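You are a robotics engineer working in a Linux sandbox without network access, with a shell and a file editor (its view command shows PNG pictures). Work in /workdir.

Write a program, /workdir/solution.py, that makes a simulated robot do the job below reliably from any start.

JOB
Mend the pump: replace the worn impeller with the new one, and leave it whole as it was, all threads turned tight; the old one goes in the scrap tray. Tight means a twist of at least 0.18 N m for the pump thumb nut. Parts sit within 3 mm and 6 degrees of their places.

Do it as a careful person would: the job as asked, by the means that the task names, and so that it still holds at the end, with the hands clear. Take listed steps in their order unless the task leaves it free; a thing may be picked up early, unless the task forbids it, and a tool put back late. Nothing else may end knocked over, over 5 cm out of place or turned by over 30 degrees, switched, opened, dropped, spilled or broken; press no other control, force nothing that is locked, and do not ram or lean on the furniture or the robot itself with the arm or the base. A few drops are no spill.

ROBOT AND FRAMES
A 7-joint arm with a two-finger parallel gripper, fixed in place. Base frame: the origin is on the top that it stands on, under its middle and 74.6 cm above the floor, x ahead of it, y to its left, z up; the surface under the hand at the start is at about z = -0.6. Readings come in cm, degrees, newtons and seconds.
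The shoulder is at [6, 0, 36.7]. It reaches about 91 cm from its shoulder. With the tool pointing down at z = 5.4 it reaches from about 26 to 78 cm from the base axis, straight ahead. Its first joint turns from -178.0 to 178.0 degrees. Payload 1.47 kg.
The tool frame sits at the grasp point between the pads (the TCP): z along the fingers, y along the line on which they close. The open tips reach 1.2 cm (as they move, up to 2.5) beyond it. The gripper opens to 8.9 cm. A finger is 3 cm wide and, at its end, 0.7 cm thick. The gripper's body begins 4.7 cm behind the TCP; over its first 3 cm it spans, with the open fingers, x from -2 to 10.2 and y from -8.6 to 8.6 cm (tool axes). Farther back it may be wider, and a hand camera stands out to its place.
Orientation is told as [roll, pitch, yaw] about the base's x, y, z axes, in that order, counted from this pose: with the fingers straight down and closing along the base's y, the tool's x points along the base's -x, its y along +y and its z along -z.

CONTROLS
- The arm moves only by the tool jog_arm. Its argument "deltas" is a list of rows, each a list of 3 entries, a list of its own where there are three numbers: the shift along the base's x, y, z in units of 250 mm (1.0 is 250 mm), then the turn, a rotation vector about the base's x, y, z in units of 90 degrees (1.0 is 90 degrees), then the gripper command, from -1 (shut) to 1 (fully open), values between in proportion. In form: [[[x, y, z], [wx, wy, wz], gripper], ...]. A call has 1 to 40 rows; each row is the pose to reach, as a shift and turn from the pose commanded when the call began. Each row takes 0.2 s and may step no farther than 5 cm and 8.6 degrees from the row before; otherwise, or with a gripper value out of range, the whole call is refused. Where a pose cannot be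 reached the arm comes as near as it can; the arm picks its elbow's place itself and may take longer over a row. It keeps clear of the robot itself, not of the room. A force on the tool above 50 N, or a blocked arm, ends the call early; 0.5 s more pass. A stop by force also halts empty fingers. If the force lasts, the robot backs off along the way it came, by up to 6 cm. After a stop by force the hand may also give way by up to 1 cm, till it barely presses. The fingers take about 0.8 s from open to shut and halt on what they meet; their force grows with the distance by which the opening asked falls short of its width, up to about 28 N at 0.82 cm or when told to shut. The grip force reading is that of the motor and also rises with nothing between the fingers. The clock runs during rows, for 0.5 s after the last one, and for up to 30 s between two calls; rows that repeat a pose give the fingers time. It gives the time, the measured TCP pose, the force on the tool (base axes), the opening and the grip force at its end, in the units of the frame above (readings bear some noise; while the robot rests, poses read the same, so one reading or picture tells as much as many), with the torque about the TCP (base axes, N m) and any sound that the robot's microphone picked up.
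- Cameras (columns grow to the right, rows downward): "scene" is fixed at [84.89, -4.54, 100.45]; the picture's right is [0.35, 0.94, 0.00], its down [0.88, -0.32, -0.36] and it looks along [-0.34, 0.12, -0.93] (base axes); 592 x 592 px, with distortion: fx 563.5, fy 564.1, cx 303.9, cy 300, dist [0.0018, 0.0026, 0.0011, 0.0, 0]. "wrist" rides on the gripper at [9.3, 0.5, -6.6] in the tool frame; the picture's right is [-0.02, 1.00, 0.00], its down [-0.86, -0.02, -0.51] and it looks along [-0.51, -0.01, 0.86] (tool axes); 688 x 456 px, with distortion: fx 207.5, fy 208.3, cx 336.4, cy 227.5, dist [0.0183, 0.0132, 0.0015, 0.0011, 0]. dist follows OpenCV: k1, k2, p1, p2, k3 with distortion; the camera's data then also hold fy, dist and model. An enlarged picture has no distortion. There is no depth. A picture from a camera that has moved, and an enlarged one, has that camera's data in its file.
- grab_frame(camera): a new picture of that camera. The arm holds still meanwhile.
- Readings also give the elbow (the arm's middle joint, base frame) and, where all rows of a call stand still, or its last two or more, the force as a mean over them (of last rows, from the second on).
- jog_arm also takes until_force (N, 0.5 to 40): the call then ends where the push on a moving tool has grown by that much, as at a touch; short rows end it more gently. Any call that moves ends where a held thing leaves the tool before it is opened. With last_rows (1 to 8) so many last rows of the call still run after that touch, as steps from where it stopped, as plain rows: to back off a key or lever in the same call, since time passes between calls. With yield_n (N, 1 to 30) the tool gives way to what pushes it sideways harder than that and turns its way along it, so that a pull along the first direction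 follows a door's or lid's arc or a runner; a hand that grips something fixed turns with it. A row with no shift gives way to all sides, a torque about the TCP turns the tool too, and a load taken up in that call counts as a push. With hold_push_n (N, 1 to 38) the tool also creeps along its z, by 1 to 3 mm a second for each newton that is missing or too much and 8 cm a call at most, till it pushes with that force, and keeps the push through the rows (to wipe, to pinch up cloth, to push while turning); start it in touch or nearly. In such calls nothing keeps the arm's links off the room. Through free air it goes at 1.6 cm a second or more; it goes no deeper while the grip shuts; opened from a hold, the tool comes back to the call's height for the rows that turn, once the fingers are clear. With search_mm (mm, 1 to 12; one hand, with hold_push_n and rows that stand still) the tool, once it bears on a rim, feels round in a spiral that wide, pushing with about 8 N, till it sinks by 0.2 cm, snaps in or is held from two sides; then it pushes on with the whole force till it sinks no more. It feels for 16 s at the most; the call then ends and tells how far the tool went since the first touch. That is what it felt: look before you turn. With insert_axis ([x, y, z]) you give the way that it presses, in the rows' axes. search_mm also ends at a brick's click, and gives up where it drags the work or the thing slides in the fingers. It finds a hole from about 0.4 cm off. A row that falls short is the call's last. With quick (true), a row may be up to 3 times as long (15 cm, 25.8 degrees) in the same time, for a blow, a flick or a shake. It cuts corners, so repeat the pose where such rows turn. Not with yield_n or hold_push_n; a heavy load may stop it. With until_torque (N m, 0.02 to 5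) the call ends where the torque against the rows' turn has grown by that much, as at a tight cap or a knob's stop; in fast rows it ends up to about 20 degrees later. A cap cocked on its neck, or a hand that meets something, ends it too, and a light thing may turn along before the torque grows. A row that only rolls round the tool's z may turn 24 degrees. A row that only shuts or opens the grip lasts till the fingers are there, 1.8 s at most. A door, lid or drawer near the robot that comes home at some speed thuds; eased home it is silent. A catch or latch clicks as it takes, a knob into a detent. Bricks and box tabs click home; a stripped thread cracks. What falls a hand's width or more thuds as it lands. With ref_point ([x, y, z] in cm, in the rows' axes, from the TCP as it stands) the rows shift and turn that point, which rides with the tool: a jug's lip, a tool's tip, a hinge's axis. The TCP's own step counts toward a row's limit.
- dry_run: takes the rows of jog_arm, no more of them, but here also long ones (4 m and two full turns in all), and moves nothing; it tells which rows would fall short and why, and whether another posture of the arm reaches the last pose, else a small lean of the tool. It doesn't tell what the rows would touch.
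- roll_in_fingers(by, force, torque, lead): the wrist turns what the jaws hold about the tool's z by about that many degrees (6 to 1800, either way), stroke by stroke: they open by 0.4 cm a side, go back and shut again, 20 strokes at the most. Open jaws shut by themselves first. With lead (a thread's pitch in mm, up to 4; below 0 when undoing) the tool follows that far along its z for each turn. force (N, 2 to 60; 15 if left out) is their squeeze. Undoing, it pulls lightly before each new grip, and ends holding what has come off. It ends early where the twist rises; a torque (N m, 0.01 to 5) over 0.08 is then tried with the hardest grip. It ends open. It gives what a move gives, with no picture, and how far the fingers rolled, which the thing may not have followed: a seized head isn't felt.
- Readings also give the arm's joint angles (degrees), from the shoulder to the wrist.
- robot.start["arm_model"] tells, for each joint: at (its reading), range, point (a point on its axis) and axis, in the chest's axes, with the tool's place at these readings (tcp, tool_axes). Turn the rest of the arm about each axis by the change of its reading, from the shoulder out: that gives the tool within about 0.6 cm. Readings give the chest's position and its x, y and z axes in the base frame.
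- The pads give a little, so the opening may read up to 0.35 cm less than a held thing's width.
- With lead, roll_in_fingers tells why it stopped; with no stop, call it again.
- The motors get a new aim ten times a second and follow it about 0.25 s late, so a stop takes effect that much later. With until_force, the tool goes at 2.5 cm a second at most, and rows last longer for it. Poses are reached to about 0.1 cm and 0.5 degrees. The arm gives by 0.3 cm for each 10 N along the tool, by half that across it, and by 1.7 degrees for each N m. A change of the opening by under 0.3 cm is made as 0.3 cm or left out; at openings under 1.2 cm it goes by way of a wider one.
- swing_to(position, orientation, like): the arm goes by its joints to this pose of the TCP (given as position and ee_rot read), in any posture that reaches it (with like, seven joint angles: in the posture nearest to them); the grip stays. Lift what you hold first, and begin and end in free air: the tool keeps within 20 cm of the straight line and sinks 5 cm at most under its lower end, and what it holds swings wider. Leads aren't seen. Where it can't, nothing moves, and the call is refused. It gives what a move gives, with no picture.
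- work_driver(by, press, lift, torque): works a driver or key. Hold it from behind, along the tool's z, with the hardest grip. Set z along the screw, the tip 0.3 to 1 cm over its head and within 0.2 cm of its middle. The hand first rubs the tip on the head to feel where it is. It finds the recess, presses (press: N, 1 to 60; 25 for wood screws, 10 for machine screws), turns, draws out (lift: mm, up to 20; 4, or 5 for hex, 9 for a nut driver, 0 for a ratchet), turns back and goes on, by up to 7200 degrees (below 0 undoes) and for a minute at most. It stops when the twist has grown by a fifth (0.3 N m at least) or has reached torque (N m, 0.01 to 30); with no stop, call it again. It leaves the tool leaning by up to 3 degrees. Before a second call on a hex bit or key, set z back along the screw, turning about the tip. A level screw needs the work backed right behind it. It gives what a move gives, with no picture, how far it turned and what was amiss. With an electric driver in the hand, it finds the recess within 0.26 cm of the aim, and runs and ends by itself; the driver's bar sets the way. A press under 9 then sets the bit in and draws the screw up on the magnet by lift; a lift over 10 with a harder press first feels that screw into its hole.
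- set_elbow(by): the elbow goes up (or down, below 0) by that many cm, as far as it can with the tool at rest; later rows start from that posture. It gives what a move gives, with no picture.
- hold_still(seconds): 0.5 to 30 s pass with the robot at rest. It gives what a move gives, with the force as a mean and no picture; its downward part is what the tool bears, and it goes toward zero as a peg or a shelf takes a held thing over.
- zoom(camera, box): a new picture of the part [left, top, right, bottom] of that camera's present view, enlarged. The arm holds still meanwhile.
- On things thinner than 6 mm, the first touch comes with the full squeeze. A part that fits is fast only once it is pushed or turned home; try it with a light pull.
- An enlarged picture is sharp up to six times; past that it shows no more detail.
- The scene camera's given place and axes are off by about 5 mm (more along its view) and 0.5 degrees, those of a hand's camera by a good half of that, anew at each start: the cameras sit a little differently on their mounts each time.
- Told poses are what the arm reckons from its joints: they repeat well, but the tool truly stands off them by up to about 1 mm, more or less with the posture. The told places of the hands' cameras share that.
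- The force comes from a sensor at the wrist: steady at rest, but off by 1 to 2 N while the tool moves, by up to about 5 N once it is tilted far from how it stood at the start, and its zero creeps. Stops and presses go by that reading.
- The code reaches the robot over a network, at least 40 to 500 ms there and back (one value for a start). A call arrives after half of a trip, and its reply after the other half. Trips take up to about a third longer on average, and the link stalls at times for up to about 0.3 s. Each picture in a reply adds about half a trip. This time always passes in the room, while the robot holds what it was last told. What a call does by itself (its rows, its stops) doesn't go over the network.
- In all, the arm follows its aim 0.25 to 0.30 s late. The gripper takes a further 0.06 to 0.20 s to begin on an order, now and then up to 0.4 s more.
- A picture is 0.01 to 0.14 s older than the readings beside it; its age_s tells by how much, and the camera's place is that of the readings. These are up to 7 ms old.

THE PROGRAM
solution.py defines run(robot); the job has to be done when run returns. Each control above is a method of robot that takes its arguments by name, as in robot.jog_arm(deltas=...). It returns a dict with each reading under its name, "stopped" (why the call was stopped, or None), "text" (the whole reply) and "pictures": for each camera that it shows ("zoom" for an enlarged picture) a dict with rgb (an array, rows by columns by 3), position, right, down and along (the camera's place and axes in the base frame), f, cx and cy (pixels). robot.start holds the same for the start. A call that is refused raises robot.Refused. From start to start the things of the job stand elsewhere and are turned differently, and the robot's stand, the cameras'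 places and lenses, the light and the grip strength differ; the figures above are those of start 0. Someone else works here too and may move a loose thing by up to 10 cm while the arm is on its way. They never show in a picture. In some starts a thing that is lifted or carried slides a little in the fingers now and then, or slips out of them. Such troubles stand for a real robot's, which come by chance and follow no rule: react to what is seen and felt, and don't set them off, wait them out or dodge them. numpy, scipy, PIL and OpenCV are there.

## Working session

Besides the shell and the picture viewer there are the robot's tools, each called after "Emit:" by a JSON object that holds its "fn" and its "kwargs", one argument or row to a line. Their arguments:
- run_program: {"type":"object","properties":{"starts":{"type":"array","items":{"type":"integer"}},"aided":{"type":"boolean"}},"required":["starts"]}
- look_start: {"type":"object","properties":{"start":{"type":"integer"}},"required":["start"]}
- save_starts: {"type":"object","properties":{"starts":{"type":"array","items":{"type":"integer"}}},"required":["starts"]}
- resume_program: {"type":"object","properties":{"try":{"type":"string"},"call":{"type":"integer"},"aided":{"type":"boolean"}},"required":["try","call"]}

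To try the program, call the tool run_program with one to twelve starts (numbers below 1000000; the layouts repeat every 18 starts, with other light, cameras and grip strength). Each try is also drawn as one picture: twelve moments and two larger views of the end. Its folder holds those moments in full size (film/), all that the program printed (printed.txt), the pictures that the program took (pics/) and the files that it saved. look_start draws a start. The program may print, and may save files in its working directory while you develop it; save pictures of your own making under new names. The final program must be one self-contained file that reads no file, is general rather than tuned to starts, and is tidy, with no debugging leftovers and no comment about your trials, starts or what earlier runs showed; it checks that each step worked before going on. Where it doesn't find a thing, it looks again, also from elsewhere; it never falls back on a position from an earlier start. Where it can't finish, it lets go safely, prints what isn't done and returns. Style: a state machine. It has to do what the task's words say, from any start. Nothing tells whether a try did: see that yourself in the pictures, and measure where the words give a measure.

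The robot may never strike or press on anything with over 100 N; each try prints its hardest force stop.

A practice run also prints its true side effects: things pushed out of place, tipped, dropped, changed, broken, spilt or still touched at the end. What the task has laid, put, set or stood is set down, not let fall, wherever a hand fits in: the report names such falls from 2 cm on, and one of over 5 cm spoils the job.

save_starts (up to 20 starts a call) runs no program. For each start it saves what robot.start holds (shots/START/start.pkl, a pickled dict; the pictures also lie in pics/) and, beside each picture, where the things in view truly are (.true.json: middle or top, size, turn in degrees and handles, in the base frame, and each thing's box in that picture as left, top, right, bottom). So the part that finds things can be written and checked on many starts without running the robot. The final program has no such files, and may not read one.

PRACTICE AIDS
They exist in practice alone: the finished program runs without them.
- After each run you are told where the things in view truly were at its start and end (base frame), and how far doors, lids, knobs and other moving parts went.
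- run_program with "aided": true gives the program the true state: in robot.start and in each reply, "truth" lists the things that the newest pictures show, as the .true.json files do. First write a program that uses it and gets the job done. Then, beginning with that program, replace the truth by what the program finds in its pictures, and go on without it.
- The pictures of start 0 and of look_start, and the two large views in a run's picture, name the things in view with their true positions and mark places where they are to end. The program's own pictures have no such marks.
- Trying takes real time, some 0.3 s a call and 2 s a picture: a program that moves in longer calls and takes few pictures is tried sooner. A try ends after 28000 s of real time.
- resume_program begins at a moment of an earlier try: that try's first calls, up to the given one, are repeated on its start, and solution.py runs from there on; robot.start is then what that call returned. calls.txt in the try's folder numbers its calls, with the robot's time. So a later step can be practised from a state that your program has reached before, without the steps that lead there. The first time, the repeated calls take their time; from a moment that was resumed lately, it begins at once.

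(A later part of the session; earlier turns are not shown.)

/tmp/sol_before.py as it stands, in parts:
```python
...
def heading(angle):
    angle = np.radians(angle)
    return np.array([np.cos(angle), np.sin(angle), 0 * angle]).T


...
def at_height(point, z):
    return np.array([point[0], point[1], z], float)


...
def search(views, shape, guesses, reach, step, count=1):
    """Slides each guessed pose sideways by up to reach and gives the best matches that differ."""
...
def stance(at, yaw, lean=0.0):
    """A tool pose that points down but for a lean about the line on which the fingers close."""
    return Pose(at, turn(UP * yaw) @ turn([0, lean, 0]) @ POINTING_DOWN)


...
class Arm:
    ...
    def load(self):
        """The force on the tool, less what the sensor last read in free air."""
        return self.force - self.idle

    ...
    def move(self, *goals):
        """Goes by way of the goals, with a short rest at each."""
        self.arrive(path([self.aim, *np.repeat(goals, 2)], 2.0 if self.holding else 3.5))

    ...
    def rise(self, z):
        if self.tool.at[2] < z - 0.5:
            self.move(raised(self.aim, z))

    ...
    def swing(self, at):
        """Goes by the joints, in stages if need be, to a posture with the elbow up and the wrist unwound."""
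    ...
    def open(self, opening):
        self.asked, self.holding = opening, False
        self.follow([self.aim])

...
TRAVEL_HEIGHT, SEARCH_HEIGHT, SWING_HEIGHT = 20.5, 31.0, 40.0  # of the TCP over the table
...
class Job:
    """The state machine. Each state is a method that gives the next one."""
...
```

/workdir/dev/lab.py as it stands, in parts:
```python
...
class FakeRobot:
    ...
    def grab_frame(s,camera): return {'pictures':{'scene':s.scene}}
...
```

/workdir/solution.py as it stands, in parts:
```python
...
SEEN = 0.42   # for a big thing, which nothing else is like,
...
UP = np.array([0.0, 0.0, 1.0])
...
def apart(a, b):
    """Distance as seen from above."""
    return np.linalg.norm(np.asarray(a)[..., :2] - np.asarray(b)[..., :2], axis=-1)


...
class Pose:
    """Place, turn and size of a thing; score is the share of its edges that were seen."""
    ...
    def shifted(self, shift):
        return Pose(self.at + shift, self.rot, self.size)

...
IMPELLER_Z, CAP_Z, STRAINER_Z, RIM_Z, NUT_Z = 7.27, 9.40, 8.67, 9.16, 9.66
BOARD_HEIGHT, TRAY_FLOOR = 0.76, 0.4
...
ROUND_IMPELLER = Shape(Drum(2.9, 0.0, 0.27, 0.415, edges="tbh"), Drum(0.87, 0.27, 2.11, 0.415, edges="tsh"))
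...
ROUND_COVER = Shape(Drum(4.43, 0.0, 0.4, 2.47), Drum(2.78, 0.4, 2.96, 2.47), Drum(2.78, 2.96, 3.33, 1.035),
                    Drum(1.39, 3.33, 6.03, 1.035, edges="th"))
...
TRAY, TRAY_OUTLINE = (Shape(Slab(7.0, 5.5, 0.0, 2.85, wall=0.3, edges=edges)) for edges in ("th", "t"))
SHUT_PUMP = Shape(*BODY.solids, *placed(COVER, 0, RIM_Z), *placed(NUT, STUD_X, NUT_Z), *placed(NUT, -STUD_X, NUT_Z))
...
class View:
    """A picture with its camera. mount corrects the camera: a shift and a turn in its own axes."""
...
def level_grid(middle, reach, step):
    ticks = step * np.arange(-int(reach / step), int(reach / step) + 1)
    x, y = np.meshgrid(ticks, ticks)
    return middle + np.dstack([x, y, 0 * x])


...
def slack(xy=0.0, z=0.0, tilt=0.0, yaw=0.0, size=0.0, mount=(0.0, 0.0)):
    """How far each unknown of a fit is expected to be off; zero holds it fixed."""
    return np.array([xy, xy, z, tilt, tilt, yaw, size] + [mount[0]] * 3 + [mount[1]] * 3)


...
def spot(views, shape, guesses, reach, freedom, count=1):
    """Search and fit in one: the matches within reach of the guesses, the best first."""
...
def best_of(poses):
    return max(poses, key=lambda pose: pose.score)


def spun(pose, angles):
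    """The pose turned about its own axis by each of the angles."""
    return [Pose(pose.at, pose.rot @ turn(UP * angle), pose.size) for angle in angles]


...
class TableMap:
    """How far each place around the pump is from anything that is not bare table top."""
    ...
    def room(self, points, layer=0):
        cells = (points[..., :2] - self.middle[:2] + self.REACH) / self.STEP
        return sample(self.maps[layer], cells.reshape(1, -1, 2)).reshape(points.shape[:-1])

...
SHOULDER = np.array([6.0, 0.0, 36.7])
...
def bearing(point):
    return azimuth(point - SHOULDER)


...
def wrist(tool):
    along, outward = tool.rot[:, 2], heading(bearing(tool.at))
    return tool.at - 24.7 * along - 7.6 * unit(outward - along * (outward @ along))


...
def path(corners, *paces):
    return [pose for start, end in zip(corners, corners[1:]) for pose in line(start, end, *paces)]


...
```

```bash
cd /workdir && sed -n 420,900p src/30_job.py
```

```text
        middle = at_height(bench.tray.at, bench.floor + TRAY_FLOOR)
        tool = self.carry_to([middle, middle - heading(bearing(middle))])
        views = [self.look(bench.tray.world(TRAY.middle), 12)]
        tray = spot(views, TRAY_OUTLINE, spun(bench.tray, (0, -3, 3)), 2.5, slack(xy=0.3, z=0.1, yaw=2))[0]
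        dev_fit(self, 'tray near', views, TRAY, tray, bench.tray)  #DEV
        if tray.score < FOUND:
            raise Trouble("the scrap tray has moved")
        bench.tray = tray
        if apart(tray.at, middle) > 0.6:
            return self.scrap
        self.set_down(tool, IN_TRAY)
        return self.choose

    # ------------------------------------------------------------ states: putting together

    def fetch(self):
        """Picks up a part that stands free, in the grip in which it can be fitted."""
        part, arm = self.part, self.arm
        tools = part.usual_grasps()
        twisted = [5 * (not reachable(self.seat.carry(part.pose.relative(tool)))) for tool in tools]
        option = self.easiest(zip(np.add(self.bench.risks(part, tools), twisted), tools, itertools.count()))
        if not option:
            return self.retrieve
        arm.asked = part.width + 2 * PLAY
        arm.travel(option[1].shifted(UP * (part.shape.height + 1.5)), self.ceiling)
        part.place = LOST
        if not self.sight_lying():
            raise Trouble("it is no longer where it was")
        self.take(part.usual_grasps()[option[2]], part.width * part.pose.size)
        part.place = IN_HAND
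        return self.offer if self.sight_held() else self.park

    def offer(self):
        """Lines the held part up with its seat and lowers it till it bears."""
        part, arm = self.part, self.arm

        def seating():
            seats = spun(self.seat, range(0, 360, part.symmetry or 360 // Strainer.bars))
            tools = [seat.carry(self.hold.relative(Pose(np.zeros(3)))) for seat in seats]
            if part.fixing == SCREWED:
                return min(tools, key=lambda tool: abs(roll(tool) - STROKE))
            return next(filter(reachable, tools))

        entry = (PIN_TOP - part.seat_height) * self.seat.size
        clear = entry + (1.1 if isinstance(part, Strainer) else 0.4)
        self.carry(seating())
        self.sight_pump_closely()
        if not self.sight_held():
            raise Trouble("it has turned in the fingers")
        tool = seating()
        arm.settle(tool.shifted(UP * clear))
        arm.feel(tool.at[2] - 0.5, 12.0 if part.fixing == PRESSED else 4.0, pace=0.15)
        proud = arm.tool.at[2] - tool.at[2]
        log('offer gap', proud)  #DEV
        if proud > {SCREWED: entry + 0.4, PRESSED: entry - 0.12, LAID: 0.4}[part.fixing]:
            raise Trouble("it does not go in")
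        return self.start_thread if part.fixing == SCREWED else self.push_on

    def push_on(self):
        """Pushes the held part down on its seat and lets go."""
        part, arm = self.part, self.arm
        part.place = ON_PUMP
        if part.fixing == PRESSED:
            seated = arm.tool.at[2] + self.seat.at[2] - arm.tool.world(self.hold.at)[2]
            arm.feel(seated - 0.6, PUSH if part is self.spare else PUSH / 2, pace=0.15)
            log('push gap', arm.tool.at[2] - seated)  #DEV
        arm.ease()
        arm.release()
        return self.press_cap if isinstance(part, Cap) else self.check_seat

    def press_cap(self):
        """Presses on the cap with the fingertips, as it may take more force than the grip passes on."""
        arm, top = self.arm, self.seat.world(UP * CAP.height) + UP * tip_length(0)
        arm.rise(top[2] + 1.5)
        arm.open(0.0)
        arm.settle(Pose(top + UP * 1.2, arm.aim.rot))
        if not arm.feel(top[2] - 0.5, PUSH, pace=0.15):
            raise Trouble("it does not bear the push")
        log('press gap', arm.tool.at[2] - top[2])  #DEV
        return self.check_seat

    def start_thread(self):
        arm = self.arm
        arm.feel(arm.tool.at[2] - 1.0, pace=0.15)
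        arm.spin(-2 * STROKE, THREAD_PITCH, turning=12, until_torque=0.15)
        arm.ease()
        self.part.place = ON_PUMP if self.on_thread() else IN_HAND
        if self.part.place == IN_HAND:
            raise Trouble("it did not catch its thread")
        return self.tighten

    def tighten(self):
        """Runs the nut down stroke by stroke, and turns it in small steps till it takes the twist."""
        part, arm = self.part, self.arm
        for _ in range(12):
            idle = self.regrip(STROKE)
            part.easy_strokes -= 1
            if not arm.spin(-2 * STROKE, THREAD_PITCH, turning=22.5 if part.easy_strokes > 1 else 9, until_torque=0.12):
                continue
            if roll(arm.aim) < 50 - STROKE:
                idle = self.regrip(0)
            # The fingers may ride over the nut's corners before they bite on its flats.
            twists = [0.0]
            while len(twists) < 22 and twists[-1] < TIGHT_AIM:
                arm.spin(-2.5)
                twists.append(arm.twist - idle)
            log('twists', np.array(twists))  #DEV
            if max(twists) > TIGHT:
                arm.release()
                return self.check_seat
        part.leaving = True
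        raise Trouble("it does not come tight")

    def check_seat(self):
        part, arm = self.part, self.arm
        arm.rise(self.seat.world(UP * part.shape.height)[2] + tip_length(0) + 1.5)
        part.proud = 0.0
        self.sight_pump_closely()
        self.sight_seated()
        if part.proud > 0.2:
            part.leaving = part.fixing != PRESSED
            raise Trouble("it is not down on its seat")
        part.fast = True
        return self.choose

    def inspect(self):
        """Has a last look into the tray and at the pump, and takes the hand clear."""
        self.part = self.worn
        self.sight_tray()
        if not (self.sight_lying() and self.bench.in_tray(self.worn)):
            self.worn.place = LOST
            return self.locate
        self.sight_pump()
        self.arm.rise(self.bench.floor + SEARCH_HEIGHT)
        print("The pump is mended and the worn impeller lies in the scrap tray.")

    # ------------------------------------------------------------ states: after a setback

    def regroup(self):
        if self.mount is None:
            return self.survey
        if self.part.place != IN_HAND:
            self.arm.release()
        self.withdraw()
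        if self.part.place != LOST:
            self.sight_pump()
        return self.choose

    def locate(self):
        """Finds the part wherever and however it lies."""
        part, bench = self.part, self.bench
        pose = Pose(part.middle)
        for count, sighting in enumerate(self.sightings()):
            pose = best_of([pose, sighting])
            # A faint match will do once the places around have shown no better one.
            if pose.score > (FOUND if count < 10 else SEEN):
                break
        else:
            return self.give_up
        pose = pose.shifted(UP * max(bench.floor - pose.world(part.shape.corners)[:, 2].min(), 0))
        # Of the spins that look the same, it most likely has the one nearest to its last.
        pose = max(spun(pose, range(0, 360, part.symmetry or 1)), key=lambda same: np.vdot(same.rot, part.pose.rot))
        part.pose, part.doubtful = pose, True
        straight, height = pose.tilt < 2 * part.askew, pose.at[2] - bench.floor
        if straight and part.fixing != LAID and apart(pose.at, self.seat.at) < 0.3 and height < PIN_TOP * pose.size:
            part.place, part.proud = ON_PUMP, pose.at[2] - self.seat.at[2]
        elif part is self.worn and bench.in_tray(part):
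            part.place, part.leaving = IN_TRAY, False
        elif (part is not self.worn and pose.tilt < part.askew and height < BOARD_HEIGHT + 0.5
              and bench.gap_from(part)(part.middle) > part.shape.radius + 2):
            part.pose = Pose(pose.at, turn(UP * pose.yaw), pose.size)
            part.place, part.leaving, part.doubtful = LOOSE, False, False
        return self.retrieve if part.place == LOST else self.choose

    def retrieve(self):
        """Picks the part up as it lies, leaning so that it can be set down more upright."""
        part, arm = self.part, self.arm
        part.place, part.doubtful = LOST, True
        for play in (PLAY, PLAY / 2):
            if option := self.easiest(self.bench.grasps(part, play)):
                break
        else:
            raise Trouble("the fingers cannot get at it")
        _, tool, span = option
        log('GRASP', option[0], tool.at, 'roll', roll(tool), 'lean', np.degrees(np.arcsin(tool.rot[2, 0])), 'span', span, 'middle in tool', tool.local(part.middle), 'axis', tool.relative(part.pose).rot[:, 2])  #DEV
        arm.asked = span + play
        arm.travel(backed(tool), self.ceiling)
        self.take(tool, span, leeway=1.5)
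        if arm.feel(backed(tool).at[2], 6.0, way=tool.rot[:, 2]):
            arm.feel(tool.at[2], way=tool.rot[:, 2])
            raise Trouble("it is caught on something")
        part.place = IN_HAND
        self.carry(upright(arm.aim))
        return self.choose

    def give_up(self):
        """Puts down what the hand holds, takes the hand clear and tells what is not done."""
        arm = self.arm
        with suppress(Trouble, self.robot.Refused):
            if self.part.place == IN_HAND:
                self.park()
        with suppress(Trouble, self.robot.Refused):
            if arm.holding and self.part.place == IN_HAND:
                arm.feel(self.bench.floor)
                self.part.place = LOOSE
            arm.release()
            arm.rise(SEARCH_HEIGHT)
        undone = [f"fitting the {part.name} (it is {part.place})" for part in self.unfitted]
        if self.worn.place != IN_TRAY:
            undone.insert(0, f"scrapping the worn impeller (it is {self.worn.place})")
        print("Not done: " + ("; ".join(undone) or "the last check") + ".")


def run(robot):
    Job(robot).run()
```

Emit:
{"fn": "save_starts", "kwargs": {
  "starts": [1017,3009,3027,3045,3063,3081,3000,3001,3002,3003,3004,3005,3006,3007,3008,3010,3011,3012,3013,3014]
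}}

```text
shots/1017: start.pkl, pics/000_scene.true.json, pics/000_wrist.true.json
shots/3009: start.pkl, pics/000_scene.true.json, pics/000_wrist.true.json
shots/3027: start.pkl, pics/000_scene.true.json, pics/000_wrist.true.json
shots/3045: start.pkl, pics/000_scene.true.json, pics/000_wrist.true.json
shots/3063: start.pkl, pics/000_scene.true.json, pics/000_wrist.true.json
shots/3081: start.pkl, pics/000_scene.true.json, pics/000_wrist.true.json
shots/3000: start.pkl, pics/000_scene.true.json, pics/000_wrist.true.json
shots/3001: start.pkl, pics/000_scene.true.json, pics/000_wrist.true.json
shots/3002: start.pkl, pics/000_scene.true.json, pics/000_wrist.true.json
shots/3003: start.pkl, pics/000_scene.true.json, pics/000_wrist.true.json
shots/3004: start.pkl, pics/000_scene.true.json, pics/000_wrist.true.json
shots/3005: start.pkl, pics/000_scene.true.json, pics/000_wrist.true.json
shots/3006: start.pkl, pics/000_scene.true.json, pics/000_wrist.true.json
shots/3007: start.pkl, pics/000_scene.true.json, pics/000_wrist.true.json
shots/3008: start.pkl, pics/000_scene.true.json, pics/000_wrist.true.json
shots/3010: start.pkl, pics/000_scene.true.json, pics/000_wrist.true.json
shots/3011: start.pkl, pics/000_scene.true.json, pics/000_wrist.true.json
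shots/3012: start.pkl, pics/000_scene.true.json, pics/000_wrist.true.json
shots/3013: start.pkl, pics/000_scene.true.json, pics/000_wrist.true.json
shots/3014: start.pkl, pics/000_scene.true.json, pics/000_wrist.true.json
```

```bash
cd /workdir && cat > tmp/camstat.py <<'E'
import glob,json,cv2,numpy as np,re
seen={}
for f in glob.glob('runs/*/pics/000_scene.json')+glob.glob('shots/*/pics/*scene.json'):
    m=re.search(r'(?:start|shots/)(\d+)',f); s=int(m.group(1))
    seen[s]=f
rows=[]
for s,f in sorted(seen.items()):
    j=json.load(open(f)); a=cv2.imread(f[:-4]+'png')
    rows.append((j['position'][2],s,s%18,j['position'],j['f'],round(float(a.mean()),1),round(float((a.max(axis=2)<12).mean()),2),round(np.degrees(np.arccos(-j['along'][2])))))
rows.sort()
print(len(rows))
for r in rows[:4]+rows[-14:]: print(r)
print('tilts',np.percentile([r[-1] for r in rows],[0,10,50,90,100]))
E
python3 tmp/camstat.py
```

```text
98
(60.74, 89, 17, [114.42, -6.39, 60.74], 581.2, 123.8, 0.0, 54)
(71.62, 1021, 13, [100.34, -12.27, 71.62], 663.6, 109.9, 0.0, 45)
(71.63, 60, 6, [106.05, -2.16, 71.63], 625.9, 106.1, 0.0, 46)
(78.67, 1014, 6, [138.15, -23.49, 78.67], 770.6, 104.4, 0.0, 57)
(103.09, 1022, 14, [47.99, 10.03, 103.09], 566.2, 128.1, 0.0, 8)
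(103.55, 3027, 3, [52.18, 43.42, 103.55], 602.7, 117.8, 0.0, 7)
(103.56, 120, 12, [120.88, -25.66, 103.56], 793.9, 112.2, 0.0, 39)
(104.31, 3006, 0, [63.46, -9.4, 104.31], 630.1, 134.3, 0.0, 12)
(104.63, 18, 0, [59.66, -9.14, 104.63], 672.8, 122.0, 0.0, 12)
(127.34, 85, 13, [79.9, -7.79, 127.34], 762.9, 117.4, 0.0, 21)
(127.84, 77, 5, [60.11, -21.76, 127.84], 793.9, 141.0, 0.0, 18)
(128.73, 15, 15, [73.98, -7.11, 128.73], 778.3, 123.2, 0.0, 18)
(130.73, 1025, 17, [54.96, -9.55, 130.73], 755.4, 122.4, 0.0, 14)
(131.77, 6, 6, [72.83, -9.32, 131.77], 770.6, 87.9, 0.0, 20)
(134.01, 24, 6, [64.88, -7.44, 134.01], 770.6, 120.8, 0.0, 16)
(137.45, 72, 0, [72.74, -23.59, 137.45], 778.3, 113.1, 0.0, 19)
(138.06, 1017, 9, [38.74, -17.02, 138.06], 770.6, 0.5, 1.0, 13)
(139.38, 3011, 5, [125.42, -41.98, 139.38], 762.9, 129.4, 0.0, 37)
tilts [ 6.   8.  16.  23.3 57. ]
```

```bash
cd /workdir && cat dev/build.py && cat dev/ed.py && ls dev && python3 - <<'E'
import cv2,glob,json
for f in sorted(glob.glob('runs/029_start1010/pics/*zoom.png'))[:7]:
    print(f,cv2.imread(f).shape,json.load(open(f[:-3]+'json'))['f'])
E
cat > tmp/surv.py <<'E'
import sys,glob,json,cv2,numpy as np
sys.path.insert(0,'/workdir')
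from multiprocessing import Pool
import importlib.util
sp=importlib.util.spec_from_file_location('s','/workdir/runs/029_start1010/solution.py');S=importlib.util.module_from_spec(sp);sp.loader.exec_module(S)
globals().update({k:v for k,v in vars(S).items() if not k.startswith('__')})
def one(d):
    cv2.setNumThreads(1)
    f=sorted(glob.glob(d+'/pics/*scene.png'))[1]
    p=json.load(open(f[:-3]+'json'));p['rgb']=cv2.imread(f)[...,::-1]
    scene=View(p);views=[scene]
    middle = scene.origin - scene.axes[2] * scene.origin[2] / scene.axes[2, 2]
    covers = spot(views, ROUND_COVER, [Pose(middle + UP * RIM_Z)], 45, slack(xy=0.5, size=0.03), 4)
    pump = best_of(spot(views, SHUT_PUMP, spun(cover.shifted(-UP * RIM_Z * cover.size), range(0, 180, 4)), 1.0,
                        slack(xy=0.5, yaw=3, size=0.03))[0] for cover in covers)
    if pump.score<SEEN: return d+' no pump %.2f'%pump.score
    trays = spot(views, TRAY, spun(Pose(middle), range(0, 180, 8)), 50, slack(xy=0.5, yaw=4), 6)
    tray = max(trays, key=lambda pose: pose.score - apart(pose.at, pump.at) / 200)
    spare = spot(views, ROUND_IMPELLER, [Pose(middle + UP * BOARD_HEIGHT)], 45, slack(xy=0.5, tilt=5), 4)
    t = TableMap(views[0], pump, [(pump.at, 16), (tray.at, 11), (spare[0].at, 11)])
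    g=level_grid(pump.at,36,1.0).reshape(-1,3)
    ok=(abs(apart(g,SHOULDER)-46)<18)&(apart(g,pump.at)>16)
    return '%s pump %.2f tray %.2f (%.2f) spare %.2f (%.2f) room6 %d all %d  mid r %.0f b %.0f d %.0f %.0f %.0f'%(d[5:],pump.score,tray.score,max([q.score for q in trays if apart(q.at,tray.at)>8]+[0]),spare[0].score,spare[1].score,(t.room(g[ok])>6).sum(),(t.room(g)>6).sum(),apart(middle,SHOULDER),bearing(middle),apart(middle,pump.at),apart(middle,tray.at),apart(middle,spare[0].at))
if __name__=='__main__':
    with Pool(4) as P:
        for r in P.imap(one,sorted(glob.glob('runs/02[6-9]_*'))): print(r,flush=True)
E
OMP_NUM_THREADS=1 timeout 560 python3 tmp/surv.py
```

```text
import glob,sys
def source(dev=False):
    s=''
    for f in sorted(glob.glob('/workdir/src/*.py')):
        if '05_' not in f: s+=open(f).read()
    s=s.replace('#SHAPES\n',open('/workdir/src/05_shapes.py').read()+'\n')
    if not dev: s=''.join(l for l in s.splitlines(True) if '#DEV' not in l)
    return s
if __name__=='__main__':
    dev='final' not in sys.argv
    s=source(dev)
    if dev:
        for f in ['/workdir/dev/hooks.py']+sys.argv[1:]: s+='\n\n'+open(f).read()
    open('/workdir/solution.py','w').write(s)
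    compile(s,'solution.py','exec')
class F:
    def __init__(s,n): import glob; s.p=glob.glob('/workdir/src/%s*'%n)[0]; s.s=open(s.p).read()
    def rep(s,a,b):
        assert s.s.count(a)==1,(s.s.count(a),a); s.s=s.s.replace(a,b); s.save()
    def span(s,a,b,new):
        i=s.s.index(a); j=s.s.index(b,i+1); s.s=s.s[:i]+new+s.s[j:]; s.save()
    def save(s): open(s.p,'w').write(s.s)
base.py
build.py
calls.sh
e1.py
e2.py
e3.py
e4.py
e5.py
e6.py
e7.py
ed.py
ev.sh
exam_all.py
from.sh
hooks.py
joints.py
juggle.py
lab.py
mont.py
p1.py
plan.py
replay.py
resume.py
scores.py
sum.sh
x1.py
x2.py
runs/029_start1010/pics/009_zoom.png (452, 688, 3) 618.2
runs/029_start1010/pics/011_zoom.png (452, 688, 3) 473.3
runs/029_start1010/pics/014_zoom.png (452, 688, 3) 618.7
runs/029_start1010/pics/016_zoom.png (452, 688, 3) 474.5
runs/029_start1010/pics/024_zoom.png (452, 688, 3) 407.7
runs/029_start1010/pics/027_zoom.png (452, 688, 3) 392.2
runs/029_start1010/pics/031_zoom.png (452, 688, 3) 351.2
026_start100 pump 0.78 tray 0.75 (0.65) spare 0.78 (0.55) room6 767 all 1426  mid r 50 b -42 d 13 17 33
026_start55 pump 0.81 tray 0.68 (0.62) spare 0.81 (0.44) room6 736 all 1340  mid r 49 b 34 d 7 19 23
026_start56 pump 0.86 tray 0.74 (0.61) spare 0.83 (0.53) room6 838 all 1422  mid r 50 b 33 d 9 22 27
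026_start60 pump 0.79 tray 0.69 (0.52) spare 0.46 (0.40) room6 697 all 1147  mid r 33 b 32 d 5 26 13
026_start66 pump 0.84 tray 0.74 (0.58) spare 0.81 (0.46) room6 936 all 1599  mid r 44 b 16 d 10 21 28
026_start69 pump 0.82 tray 0.71 (0.66) spare 0.82 (0.49) room6 879 all 1587  mid r 62 b 28 d 10 14 33
026_start72 pump 0.77 tray 0.76 (0.64) spare 0.71 (0.47) room6 959 all 1645  mid r 45 b 21 d 8 28 17
026_start77 pump 0.74 tray 0.75 (0.71) spare 0.78 (0.49) room6 931 all 1569  mid r 41 b 25 d 4 21 26
026_start79 pump 0.80 tray 0.82 (0.64) spare 0.81 (0.51) room6 817 all 1790  mid r 52 b 25 d 9 25 27
026_start80 pump 0.74 tray 0.68 (0.60) spare 0.82 (0.42) room6 915 all 1733  mid r 51 b -40 d 4 22 27
026_start85 pump 0.78 tray 0.76 (0.53) spare 0.81 (0.48) room6 812 all 1679  mid r 49 b 34 d 3 24 25
026_start89 pump 0.78 tray 0.75 (0.61) spare 0.62 (0.39) room6 827 all 1323  mid r 38 b 39 d 12 32 15
027_start107 pump 0.79 tray 0.74 (0.61) spare 0.89 (0.51) room6 961 all 1482  mid r 54 b 24 d 13 11 30
027_start110 pump 0.77 tray 0.75 (0.51) spare 0.79 (0.48) room6 885 all 1526  mid r 48 b 26 d 6 20 26
027_start114 pump 0.84 tray 0.75 (0.56) spare 0.75 (0.43) room6 801 all 1291  mid r 34 b 33 d 4 26 13
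027_start120 pump 0.79 tray 0.79 (0.49) spare 0.67 (0.45) room6 859 all 1390  mid r 39 b 14 d 5 27 22
027_start73 pump 0.77 tray 0.71 (0.59) spare 0.82 (0.46) room6 801 all 1623  mid r 51 b 33 d 7 18 24
027_start75 pump 0.78 tray 0.77 (0.62) spare 0.78 (0.59) room6 701 all 1857  mid r 53 b 34 d 2 19 24
027_start76 pump 0.69 tray 0.71 (0.69) spare 0.81 (0.50) room6 917 all 1452  mid r 43 b 21 d 7 17 27
027_start81 pump 0.78 tray 0.72 (0.60) spare 0.76 (0.58) room6 851 all 1383  mid r 39 b 20 d 12 20 21
027_start83 pump 0.73 tray 0.81 (0.58) spare 0.79 (0.50) room6 1028 all 1881  mid r 53 b 25 d 8 24 22
027_start86 pump 0.80 tray 0.75 (0.54) spare 0.81 (0.42) room6 773 all 1763  mid r 56 b 34 d 13 18 33
027_start88 pump 0.80 tray 0.77 (0.57) spare 0.76 (0.47) room6 748 all 1477  mid r 49 b 38 d 10 16 20
027_start91 pump 0.76 tray 0.76 (0.55) spare 0.81 (0.42) room6 791 all 1520  mid r 50 b 37 d 9 19 24
028_start1008 pump 0.78 tray 0.83 (0.72) spare 0.75 (0.48) room6 905 all 1472  mid r 57 b 18 d 17 18 27
028_start1009 pump 0.77 tray 0.68 (0.64) spare 0.82 (0.44) room6 749 all 1539  mid r 47 b 34 d 7 21 21
028_start1011 pump 0.75 tray 0.79 (0.50) spare 0.75 (0.67) room6 694 all 1878  mid r 54 b 35 d 3 18 25
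028_start1013 pump 0.81 tray 0.73 (0.59) spare 0.77 (0.47) room6 937 all 1542  mid r 42 b 21 d 5 20 27
028_start1015 pump 0.83 tray 0.80 (0.61) spare 0.79 (0.47) room6 867 all 1842  mid r 52 b 24 d 8 23 29
028_start1016 pump 0.80 tray 0.78 (0.55) spare 0.78 (0.46) room6 874 all 1707  mid r 49 b -39 d 2 24 26
028_start1018 pump 0.76 tray 0.75 (0.52) spare 0.73 (0.50) room6 786 all 1506  mid r 41 b -48 d 3 27 24
028_start1020 pump 0.71 tray 0.76 (0.49) spare 0.80 (0.49) room6 888 all 1531  mid r 43 b 14 d 8 21 27
028_start1021 pump 0.79 tray 0.65 (0.51) spare 0.62 (0.40) room6 727 all 1280  mid r 46 b 39 d 3 30 20
028_start1023 pump 0.80 tray 0.70 (0.55) spare 0.82 (0.38) room6 803 all 1483  mid r 65 b 30 d 11 13 34
028_start1024 pump 0.80 tray 0.82 (0.64) spare 0.72 (0.48) room6 776 all 1549  mid r 53 b 37 d 13 14 23
028_start1025 pump 0.78 tray 0.78 (0.59) spare 0.76 (0.59) room6 1017 all 1636  mid r 49 b 28 d 7 19 23
029_start1010 pump 0.71 tray 0.77 (0.48) spare 0.80 (0.48) room6 754 all 1503  mid r 49 b 25 d 6 19 27
029_start1012 pump 0.76 tray 0.66 (0.59) spare 0.75 (0.46) room6 948 all 1377  mid r 35 b 29 d 7 27 18
029_start1014 pump 0.72 tray 0.75 (0.49) spare 0.47 (0.40) room6 664 all 1298  mid r 29 b 50 d 14 35 5
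runs/029_start1017 no pump 0.11
029_start1019 pump 0.76 tray 0.80 (0.63) spare 0.80 (0.58) room6 842 all 1454  mid r 55 b 23 d 11 22 24
029_start1022 pump 0.75 tray 0.72 (0.58) spare 0.80 (0.62) room6 761 all 1756  mid r 51 b 28 d 7 21 30
029_start2001 pump 0.76 tray 0.76 (0.54) spare 0.78 (0.65) room6 672 all 1818  mid r 53 b 35 d 3 18 25
029_start2002 pump 0.77 tray 0.72 (0.64) spare 0.84 (0.48) room6 940 all 1417  mid r 46 b 20 d 10 14 30
029_start2003 pump 0.84 tray 0.76 (0.56) spare 0.79 (0.46) room6 918 all 1502  mid r 45 b 24 d 6 20 28
029_start2004 pump 0.82 tray 0.81 (0.61) spare 0.80 (0.44) room6 837 all 1552  mid r 42 b 31 d 6 17 22
029_start2005 pump 0.73 tray 0.81 (0.56) spare 0.83 (0.55) room6 844 all 1810  mid r 53 b 20 d 6 20 32
029_start2006 pump 0.80 tray 0.70 (0.61) spare 0.86 (0.47) room6 825 all 1549  mid r 59 b -37 d 12 15 36
```

```bash
cd /workdir && cat runs/029_start1010/pics/024_zoom.json && echo && cat runs/029_start1010/pics/027_zoom.json && echo && cat dev/hooks.py && cat > dev/over.py <<'E'
def run(robot):
    job = Job(robot)
    arm = job.arm
    scene = View(robot.start["pictures"]["scene"])
    middle = scene.origin - scene.axes[2] * scene.origin[2] / scene.axes[2, 2]
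    arm.rise(SWING_HEIGHT)
    at = at_height(SHOULDER + 46 * heading(bearing(middle)), SWING_HEIGHT)
    arm.swing(at)
    arm.move(stance(at_height(at, 55), bearing(at) + 180, 12))
    robot.grab_frame(camera="wrist")
    for box in ([0, 0, 344, 228], [344, 0, 688, 228], [0, 228, 344, 456], [344, 228, 688, 456]):
        robot.zoom(camera="wrist", box=box)
    print(arm.joints)
    arm.swing(at)
E
python3 dev/build.py dev/over.py
```

```text
{"position": [73.01, 21.63, 37.48], "right": [0.3237, -0.9458, -0.0259], "down": [-0.805, -0.2897, 0.5178], "along": [-0.4973, -0.1467, -0.8551], "f": 407.7, "cx": 331.1, "cy": 343.2, "age_s": 0.023}
{"position": [47.08, 20.75, 27.03], "right": [0.462, -0.8865, -0.0269], "down": [-0.7535, -0.4083, 0.5152], "along": [-0.4677, -0.2177, -0.8567], "f": 392.2, "cx": 329.3, "cy": 330.3, "age_s": 0.043}
import pickle, sys, os
np.set_printoptions(precision=2, suppress=True, linewidth=200)
DEV = SimpleNamespace(n=0, truth=None, time=0, pic=None)
def log(*a):
    with open('log.txt', 'a') as f: print(*[round(float(x), 3) if isinstance(x, (float, np.floating)) else x for x in a], file=f)
def dev_reply(arm, r):
    DEV.time = r['time']
    f = sys._getframe(2); names = []
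    while f and len(names) < 2:
        if f.f_code.co_name not in ('send', 'follow'): names.append(f.f_code.co_name)
        f = f.f_back
    extra = [l[:130] for l in r['text'].split('\n') if not any(l.startswith(k) for k in ('time', 'position', 'ee_rot', 'wrist_force:', 'ft_torque', 'gripper_width', 'grip_force', 'joint', 'elbow', 'chest', 'mean f'))]
    extra = [e.replace('the force on the tool changed by as much as was asked; the commanded pose now lies on the row', 'FORCE')[:110] for e in extra]
    log('   .', DEV.n, r['time'], '<'.join(names), r['position'], r['ee_rot'], 'F', r['wrist_force'], 'T', r['ft_torque'][2], 'w', r['gripper_width'], *extra, 'J', np.round(r['joint angles']).astype(int))
class Counted:
    def __init__(s, robot): s.r = robot; s.start = robot.start; s.Refused = robot.Refused
    def __getattr__(s, k):
        def call(**kw):
            DEV.n += 1
            return getattr(s.r, k)(**kw)
        return call
def dev_begin(job, state):
    job.robot = job.arm.robot = Counted(job.robot)
    return state
def dev_state(job, state):
    log('STATE', state.__name__, job.part and job.part.name, 'call', DEV.n, 't', DEV.time)
def P4(p): return None if p is None else (p.at, p.rot, p.size, p.score)
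def dev_look(job, reply, view):
    DEV.truth = reply.get('truth'); view.n = DEV.n; view.truth = DEV.truth or []
    with open('looks.pkl', 'ab') as f:
        pickle.dump(dict(n=DEV.n, mount=job.mount, tool=P4(view.tool), opening=view.opening, truth=DEV.truth, pump=P4(job.bench.pump), tray=P4(job.bench.tray), part=job.part.name, index=job.parts.index(job.part), hold=P4(job.hold) if job.arm.holding else None, places=[p.place for p in job.parts], poses=[P4(p.pose) for p in job.parts]), f)
TRUE = {'pump': 'drain pump', 'tray': 'scrap tray', 'thumb': 'thumb nut', 'cover': 'pump cover', 'strainer': 'strainer', 'shaft': 'shaft cap', 'worn': 'worn impeller', 'new': 'new impeller'}
def dev_truth(views, name, at):
    t = [x for v in views for x in v.truth if TRUE[name.split()[0]] in x['name'] and 'centre' in x]
    t = min(t, key=lambda x: apart(x['centre'], at)) if t else None
    return ('TRUE', t['centre'], t.get('yaw'), t.get('tilt')) if t else ()
def dev_fit(job, tag, views, shape, pose, before):
    d = (pose.at - before.at) @ job.arm.tool.rot
    log('  FIT', views[-1].n, tag, 'score %.2f' % pose.score, pose.world(shape.middle) if shape else pose.at, 'yaw %.1f tilt %.1f' % (pose.yaw, pose.tilt), 'd(tool)', d, *dev_truth(views, tag, pose.at))
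    with open('fits.pkl', 'ab') as f: pickle.dump(dict(n=views[-1].n, ns=[v.n for v in views], tag=tag, pose=P4(pose), before=P4(before)), f)
def dev_examine(job, tag, views, point, reach, height, fits):
    log('  ' + tag.upper(), views[-1].n, point, ' '.join('%.2f/t%.0f%s%s' % (p.score, p.tilt, str(p.world(job.part.shape.middle).round(1)), 'x' * bool(job.bench.mistaken(job.part, p))) for p in sorted(fits, key=lambda p: -p.score)[:2]), *dev_truth(views, job.part.name, point))
    with open('fits.pkl', 'ab') as f: pickle.dump(dict(n=views[-1].n, ns=[v.n for v in views], tag=tag, point=point, reach=reach, height=height, fits=[P4(p) for p in fits], pose=P4(fits[0])), f)
def run(robot):
    import traceback, contextlib
    try:
        with open('out.txt', 'w') as f, contextlib.redirect_stdout(f): Job(robot).run()
        lines = open('out.txt').read().splitlines(); print(len(lines), 'lines;', lines[-1][:70] if lines else '')
    except Exception:
        log(traceback.format_exc()); print('CRASH', traceback.format_exc().splitlines()[-1])
```

Emit:
{"fn": "run_program", "kwargs": {
  "starts": [1017,60,100,2001,1022,1023],
  "aided": true
}}

```text
start 1017: the program ran to its end; ended at 11 s after 9 calls; force stops 0; side effects: none; picture: runs/031_start1017/film.png
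truly, at the start (base frame, cm): drain pump middle [40.6, 2.6, 4.7], turned 34.0 degrees; new impeller middle [22.2, 10.2, 1.4], turned 42.0 degrees; pump cover middle [41.0, 2.0, 11.4], turned 34.0 degrees; pump thumb nut middle [35.6, -1.6, 10.0], turned 131.0 degrees; pump thumb nut middle [46.4, 5.6, 10.0], turned 78.0 degrees; drainer scrap top [62.6, 11.0, 0.1], turned 18.0 degrees
truly, at the end (base frame, cm): drain pump middle [40.6, 2.6, 4.7], turned 34.0 degrees; new impeller middle [22.2, 10.2, 1.4], turned 42.0 degrees; lint strainer middle [41.0, 2.0, 9.5], turned 34.0 degrees; pump cover middle [41.0, 2.0, 11.4], turned 34.0 degrees; pump thumb nut middle [35.6, -1.6, 10.0], turned 131.0 degrees; pump thumb nut middle [46.4, 5.6, 10.0], turned 78.0 degrees; drainer scrap top [62.6, 11.0, 0.1], turned 18.0 degrees; scrap tray middle [62.6, 11.0, 1.2], turned 18.0 degrees
[6.5, -10.3, 10.6, 94.4, 2.3, 83.6, -1.5]

start 60: the program ran to its end; ended at 9 s after 9 calls; force stops 0; side effects: none; picture: runs/031_start60/film.png
truly, at the start (base frame, cm): drain pump middle [38.5, 19.4, 4.6], turned -60.0 degrees; new impeller middle [20.4, 19.0, 1.2], turned 100.0 degrees; lint strainer middle [37.8, 19.0, 9.7], turned -60.0 degrees; pump cover middle [37.8, 19.0, 11.7], turned -60.0 degrees; pump thumb nut middle [34.4, 24.9, 10.0], turned -60.0 degrees; pump thumb nut middle [41.2, 13.1, 10.2], turned -100.0 degrees; drainer scrap top [59.6, 19.2, -0.2], turned 30.0 degrees; scrap tray middle [59.6, 19.2, 0.9], turned 30.0 degrees; spare part board middle [16.2, 17.0, -0.2], turned 17.0 degrees
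truly, at the end (base frame, cm): drain pump middle [38.5, 19.4, 4.6], turned -60.0 degrees; new impeller middle [20.4, 19.0, 1.2], turned 100.0 degrees; pump cover middle [37.8, 19.0, 11.7], turned -60.0 degrees; pump thumb nut middle [34.4, 24.9, 10.0], turned -60.0 degrees; pump thumb nut middle [41.2, 13.1, 10.2], turned -100.0 degrees; drainer scrap top [59.6, 19.2, -0.2], turned 30.0 degrees; scrap tray middle [59.6, 19.2, 0.9], turned 30.0 degrees
[35.1, -9.9, -3.2, 94.3, -0.6, 83.8, 0.4]

start 100: the program ran to its end; ended at 9 s after 9 calls; force stops 0; side effects: none; picture: runs/031_start100/film.png
truly, at the start (base frame, cm): drain pump middle [31.4, -32.0, 4.3], turned -64.0 degrees; new impeller middle [22.1, -8.1, 1.1], turned -121.0 degrees; lint strainer middle [30.7, -32.4, 9.1], turned -64.0 degrees; pump cover middle [30.7, -32.4, 11.1], turned -64.0 degrees; pump thumb nut middle [27.9, -26.5, 9.5], turned -26.0 degrees; pump thumb nut middle [33.6, -38.3, 9.5], turned 78.0 degrees; drainer scrap top [51.9, -48.5, -0.4], turned -25.0 degrees
truly, at the end (base frame, cm): drain pump middle [31.4, -32.0, 4.3], turned -64.0 degrees; new impeller middle [22.1, -8.1, 1.1], turned -121.0 degrees; lint strainer middle [30.7, -32.4, 9.1], turned -64.0 degrees; pump cover middle [30.7, -32.4, 11.1], turned -64.0 degrees; pump thumb nut middle [27.9, -26.5, 9.5], turned -26.0 degrees; pump thumb nut middle [33.6, -38.3, 9.5], turned 78.0 degrees; drainer scrap top [51.9, -48.5, -0.4], turned -25.0 degrees
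[-43.1, -10.0, 1.1, 94.3, 0.1, 83.7, -0.2]

start 2001: the program ran to its end; ended at 10 s after 9 calls; force stops 0; side effects: none; picture: runs/031_start2001/film.png
truly, at the start (base frame, cm): drain pump middle [51.5, 30.2, 4.3], turned 130.0 degrees; new impeller middle [73.4, 21.2, 1.0], turned -105.0 degrees; lint strainer middle [52.1, 30.7, 9.2], turned 130.0 degrees; pump cover middle [52.1, 30.7, 11.1], turned 130.0 degrees; pump thumb nut middle [56.3, 25.7, 9.6], turned -130.0 degrees; pump thumb nut middle [47.8, 35.7, 9.5], turned 1.0 degrees; drainer scrap top [31.3, 31.2, -0.4], turned 152.0 degrees; scrap tray middle [31.3, 31.2, 0.7], turned 152.0 degrees
truly, at the end (base frame, cm): drain pump middle [51.5, 30.2, 4.3], turned 130.0 degrees; new impeller middle [73.4, 21.2, 1.0], turned -105.0 degrees; lint strainer middle [52.1, 30.7, 9.2], turned 130.0 degrees; pump cover middle [52.1, 30.7, 11.1], turned 130.0 degrees; pump thumb nut middle [56.3, 25.7, 9.6], turned -130.0 degrees; pump thumb nut middle [47.8, 35.7, 9.5], turned 1.0 degrees; drainer scrap top [31.3, 31.2, -0.4], turned 152.0 degrees; scrap tray middle [31.3, 31.2, 0.7], turned 152.0 degrees
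[34.5, -9.9, 0.1, 94.2, -0.2, 83.8, -0.2]

start 1022: the program ran to its end; ended at 9 s after 9 calls; force stops 0; side effects: none; picture: runs/031_start1022/film.png
truly, at the start (base frame, cm): drain pump middle [51.5, 17.8, 4.8], turned 53.0 degrees; new impeller middle [19.9, 23.9, 1.5], turned 123.0 degrees; lint strainer middle [52.1, 17.3, 9.7], turned 53.0 degrees; pump cover middle [52.1, 17.3, 11.7], turned 53.0 degrees; pump thumb nut middle [48.1, 12.0, 10.2], turned 21.0 degrees; pump thumb nut middle [56.1, 22.7, 10.0], turned 53.0 degrees; drainer scrap top [70.3, 31.2, 0.1], turned 6.0 degrees; spare part board middle [22.4, 22.2, 0.0], turned 12.0 degrees; pump leaflet middle [37.5, 64.0, 12.9], turned 7.0 degrees
truly, at the end (base frame, cm): drain pump middle [51.5, 17.8, 4.8], turned 53.0 degrees; new impeller middle [19.9, 23.9, 1.5], turned 123.0 degrees; lint strainer middle [52.1, 17.3, 9.7], turned 53.0 degrees; pump cover middle [52.1, 17.3, 11.7], turned 53.0 degrees; pump thumb nut middle [48.1, 12.0, 10.2], turned 21.0 degrees; pump thumb nut middle [56.1, 22.7, 10.0], turned 53.0 degrees; drainer scrap top [70.3, 31.2, 0.1], turned 6.0 degrees
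[23.2, -10.1, 4.5, 94.4, 0.8, 83.6, -0.7]

start 1023: the program ran to its end; ended at 10 s after 9 calls; force stops 0; side effects: none; picture: runs/031_start1023/film.png
truly, at the start (base frame, cm): drain pump middle [51.0, 31.8, 5.1], turned 15.0 degrees; new impeller middle [28.4, 27.5, 1.6], turned 135.0 degrees; lint strainer middle [51.2, 31.0, 10.3], turned 15.0 degrees; pump cover middle [51.2, 31.0, 12.4], turned 15.0 degrees; pump thumb nut middle [44.5, 29.2, 10.8], turned 13.0 degrees; pump thumb nut middle [58.0, 32.7, 10.6], turned 15.0 degrees; drainer scrap top [73.8, 24.0, 0.1], turned -34.0 degrees; spare part board middle [28.7, 23.4, 0.1], turned 3.0 degrees
truly, at the end (base frame, cm): drain pump middle [51.0, 31.8, 5.1], turned 15.0 degrees; new impeller middle [28.4, 27.5, 1.6], turned 135.0 degrees; lint strainer middle [51.2, 31.0, 10.3], turned 15.0 degrees; pump cover middle [51.2, 31.0, 12.4], turned 15.0 degrees; pump thumb nut middle [44.5, 29.2, 10.8], turned 13.0 degrees; pump thumb nut middle [58.0, 32.7, 10.6], turned 15.0 degrees; drainer scrap top [73.8, 24.0, 0.1], turned -34.0 degrees; spare part board middle [28.7, 23.4, 0.1], turned 3.0 degrees
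[33.7, -9.9, -3.6, 94.1, -0.4, 83.9, 0.5]
```

```bash
cd /workdir && cp runs/029_start1010/solution.py solution.py && ls runs/031_start60/pics && for f in runs/031_start60/pics/00[3-9]*.json; do cat $f | cut -c1-260; echo; done; python3 - <<'E'
import cv2,glob,numpy as np
ims=[cv2.imread(sorted(glob.glob(d+'/pics/*wrist.png'))[-1]) for d in sorted(glob.glob('runs/031_*'))]
cv2.imwrite('tmp/o.png',np.vstack([np.hstack(ims[i:i+2]) for i in (0,2,4)]))
E
```

```text
000_scene.json
000_scene.png
000_wrist.json
000_wrist.png
005_wrist.json
005_wrist.png
006_zoom.json
006_zoom.png
007_zoom.json
007_zoom.png
008_zoom.json
008_zoom.png
009_zoom.json
009_zoom.png
{"position": [51.29, 28.11, 63.72], "right": [0.4951, -0.8685, 0.0248], "down": [-0.8276, -0.4628, 0.3176], "along": [-0.2643, -0.1778, -0.9479], "f": 251.6, "cx": 351.0, "cy": 231.1, "fy": 251.9, "dist": [0.0267, -0.0145, -0.0002, -0.0003, 0], "model": "radia

{"position": [51.29, 28.11, 63.69], "right": [0.4952, -0.8684, 0.0248], "down": [-0.8275, -0.4628, 0.318], "along": [-0.2646, -0.178, -0.9478], "f": 470.7, "cx": 698.5, "cy": 457.8, "age_s": 0.026}

{"position": [51.3, 28.12, 63.67], "right": [0.4952, -0.8684, 0.0248], "down": [-0.8274, -0.4627, 0.3183], "along": [-0.2649, -0.1782, -0.9477], "f": 477.4, "cx": 15.7, "cy": 457.8, "age_s": 0.03}

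{"position": [51.3, 28.12, 63.67], "right": [0.4952, -0.8684, 0.0248], "down": [-0.8274, -0.4627, 0.3183], "along": [-0.2649, -0.1782, -0.9477], "f": 472.9, "cx": 698.8, "cy": 5.6, "age_s": 0.047}

{"position": [51.3, 28.12, 63.67], "right": [0.4952, -0.8684, 0.0248], "down": [-0.8274, -0.4627, 0.3183], "along": [-0.2649, -0.1782, -0.9477], "f": 479.0, "cx": 15.7, "cy": 5.7, "age_s": 0.044}
```

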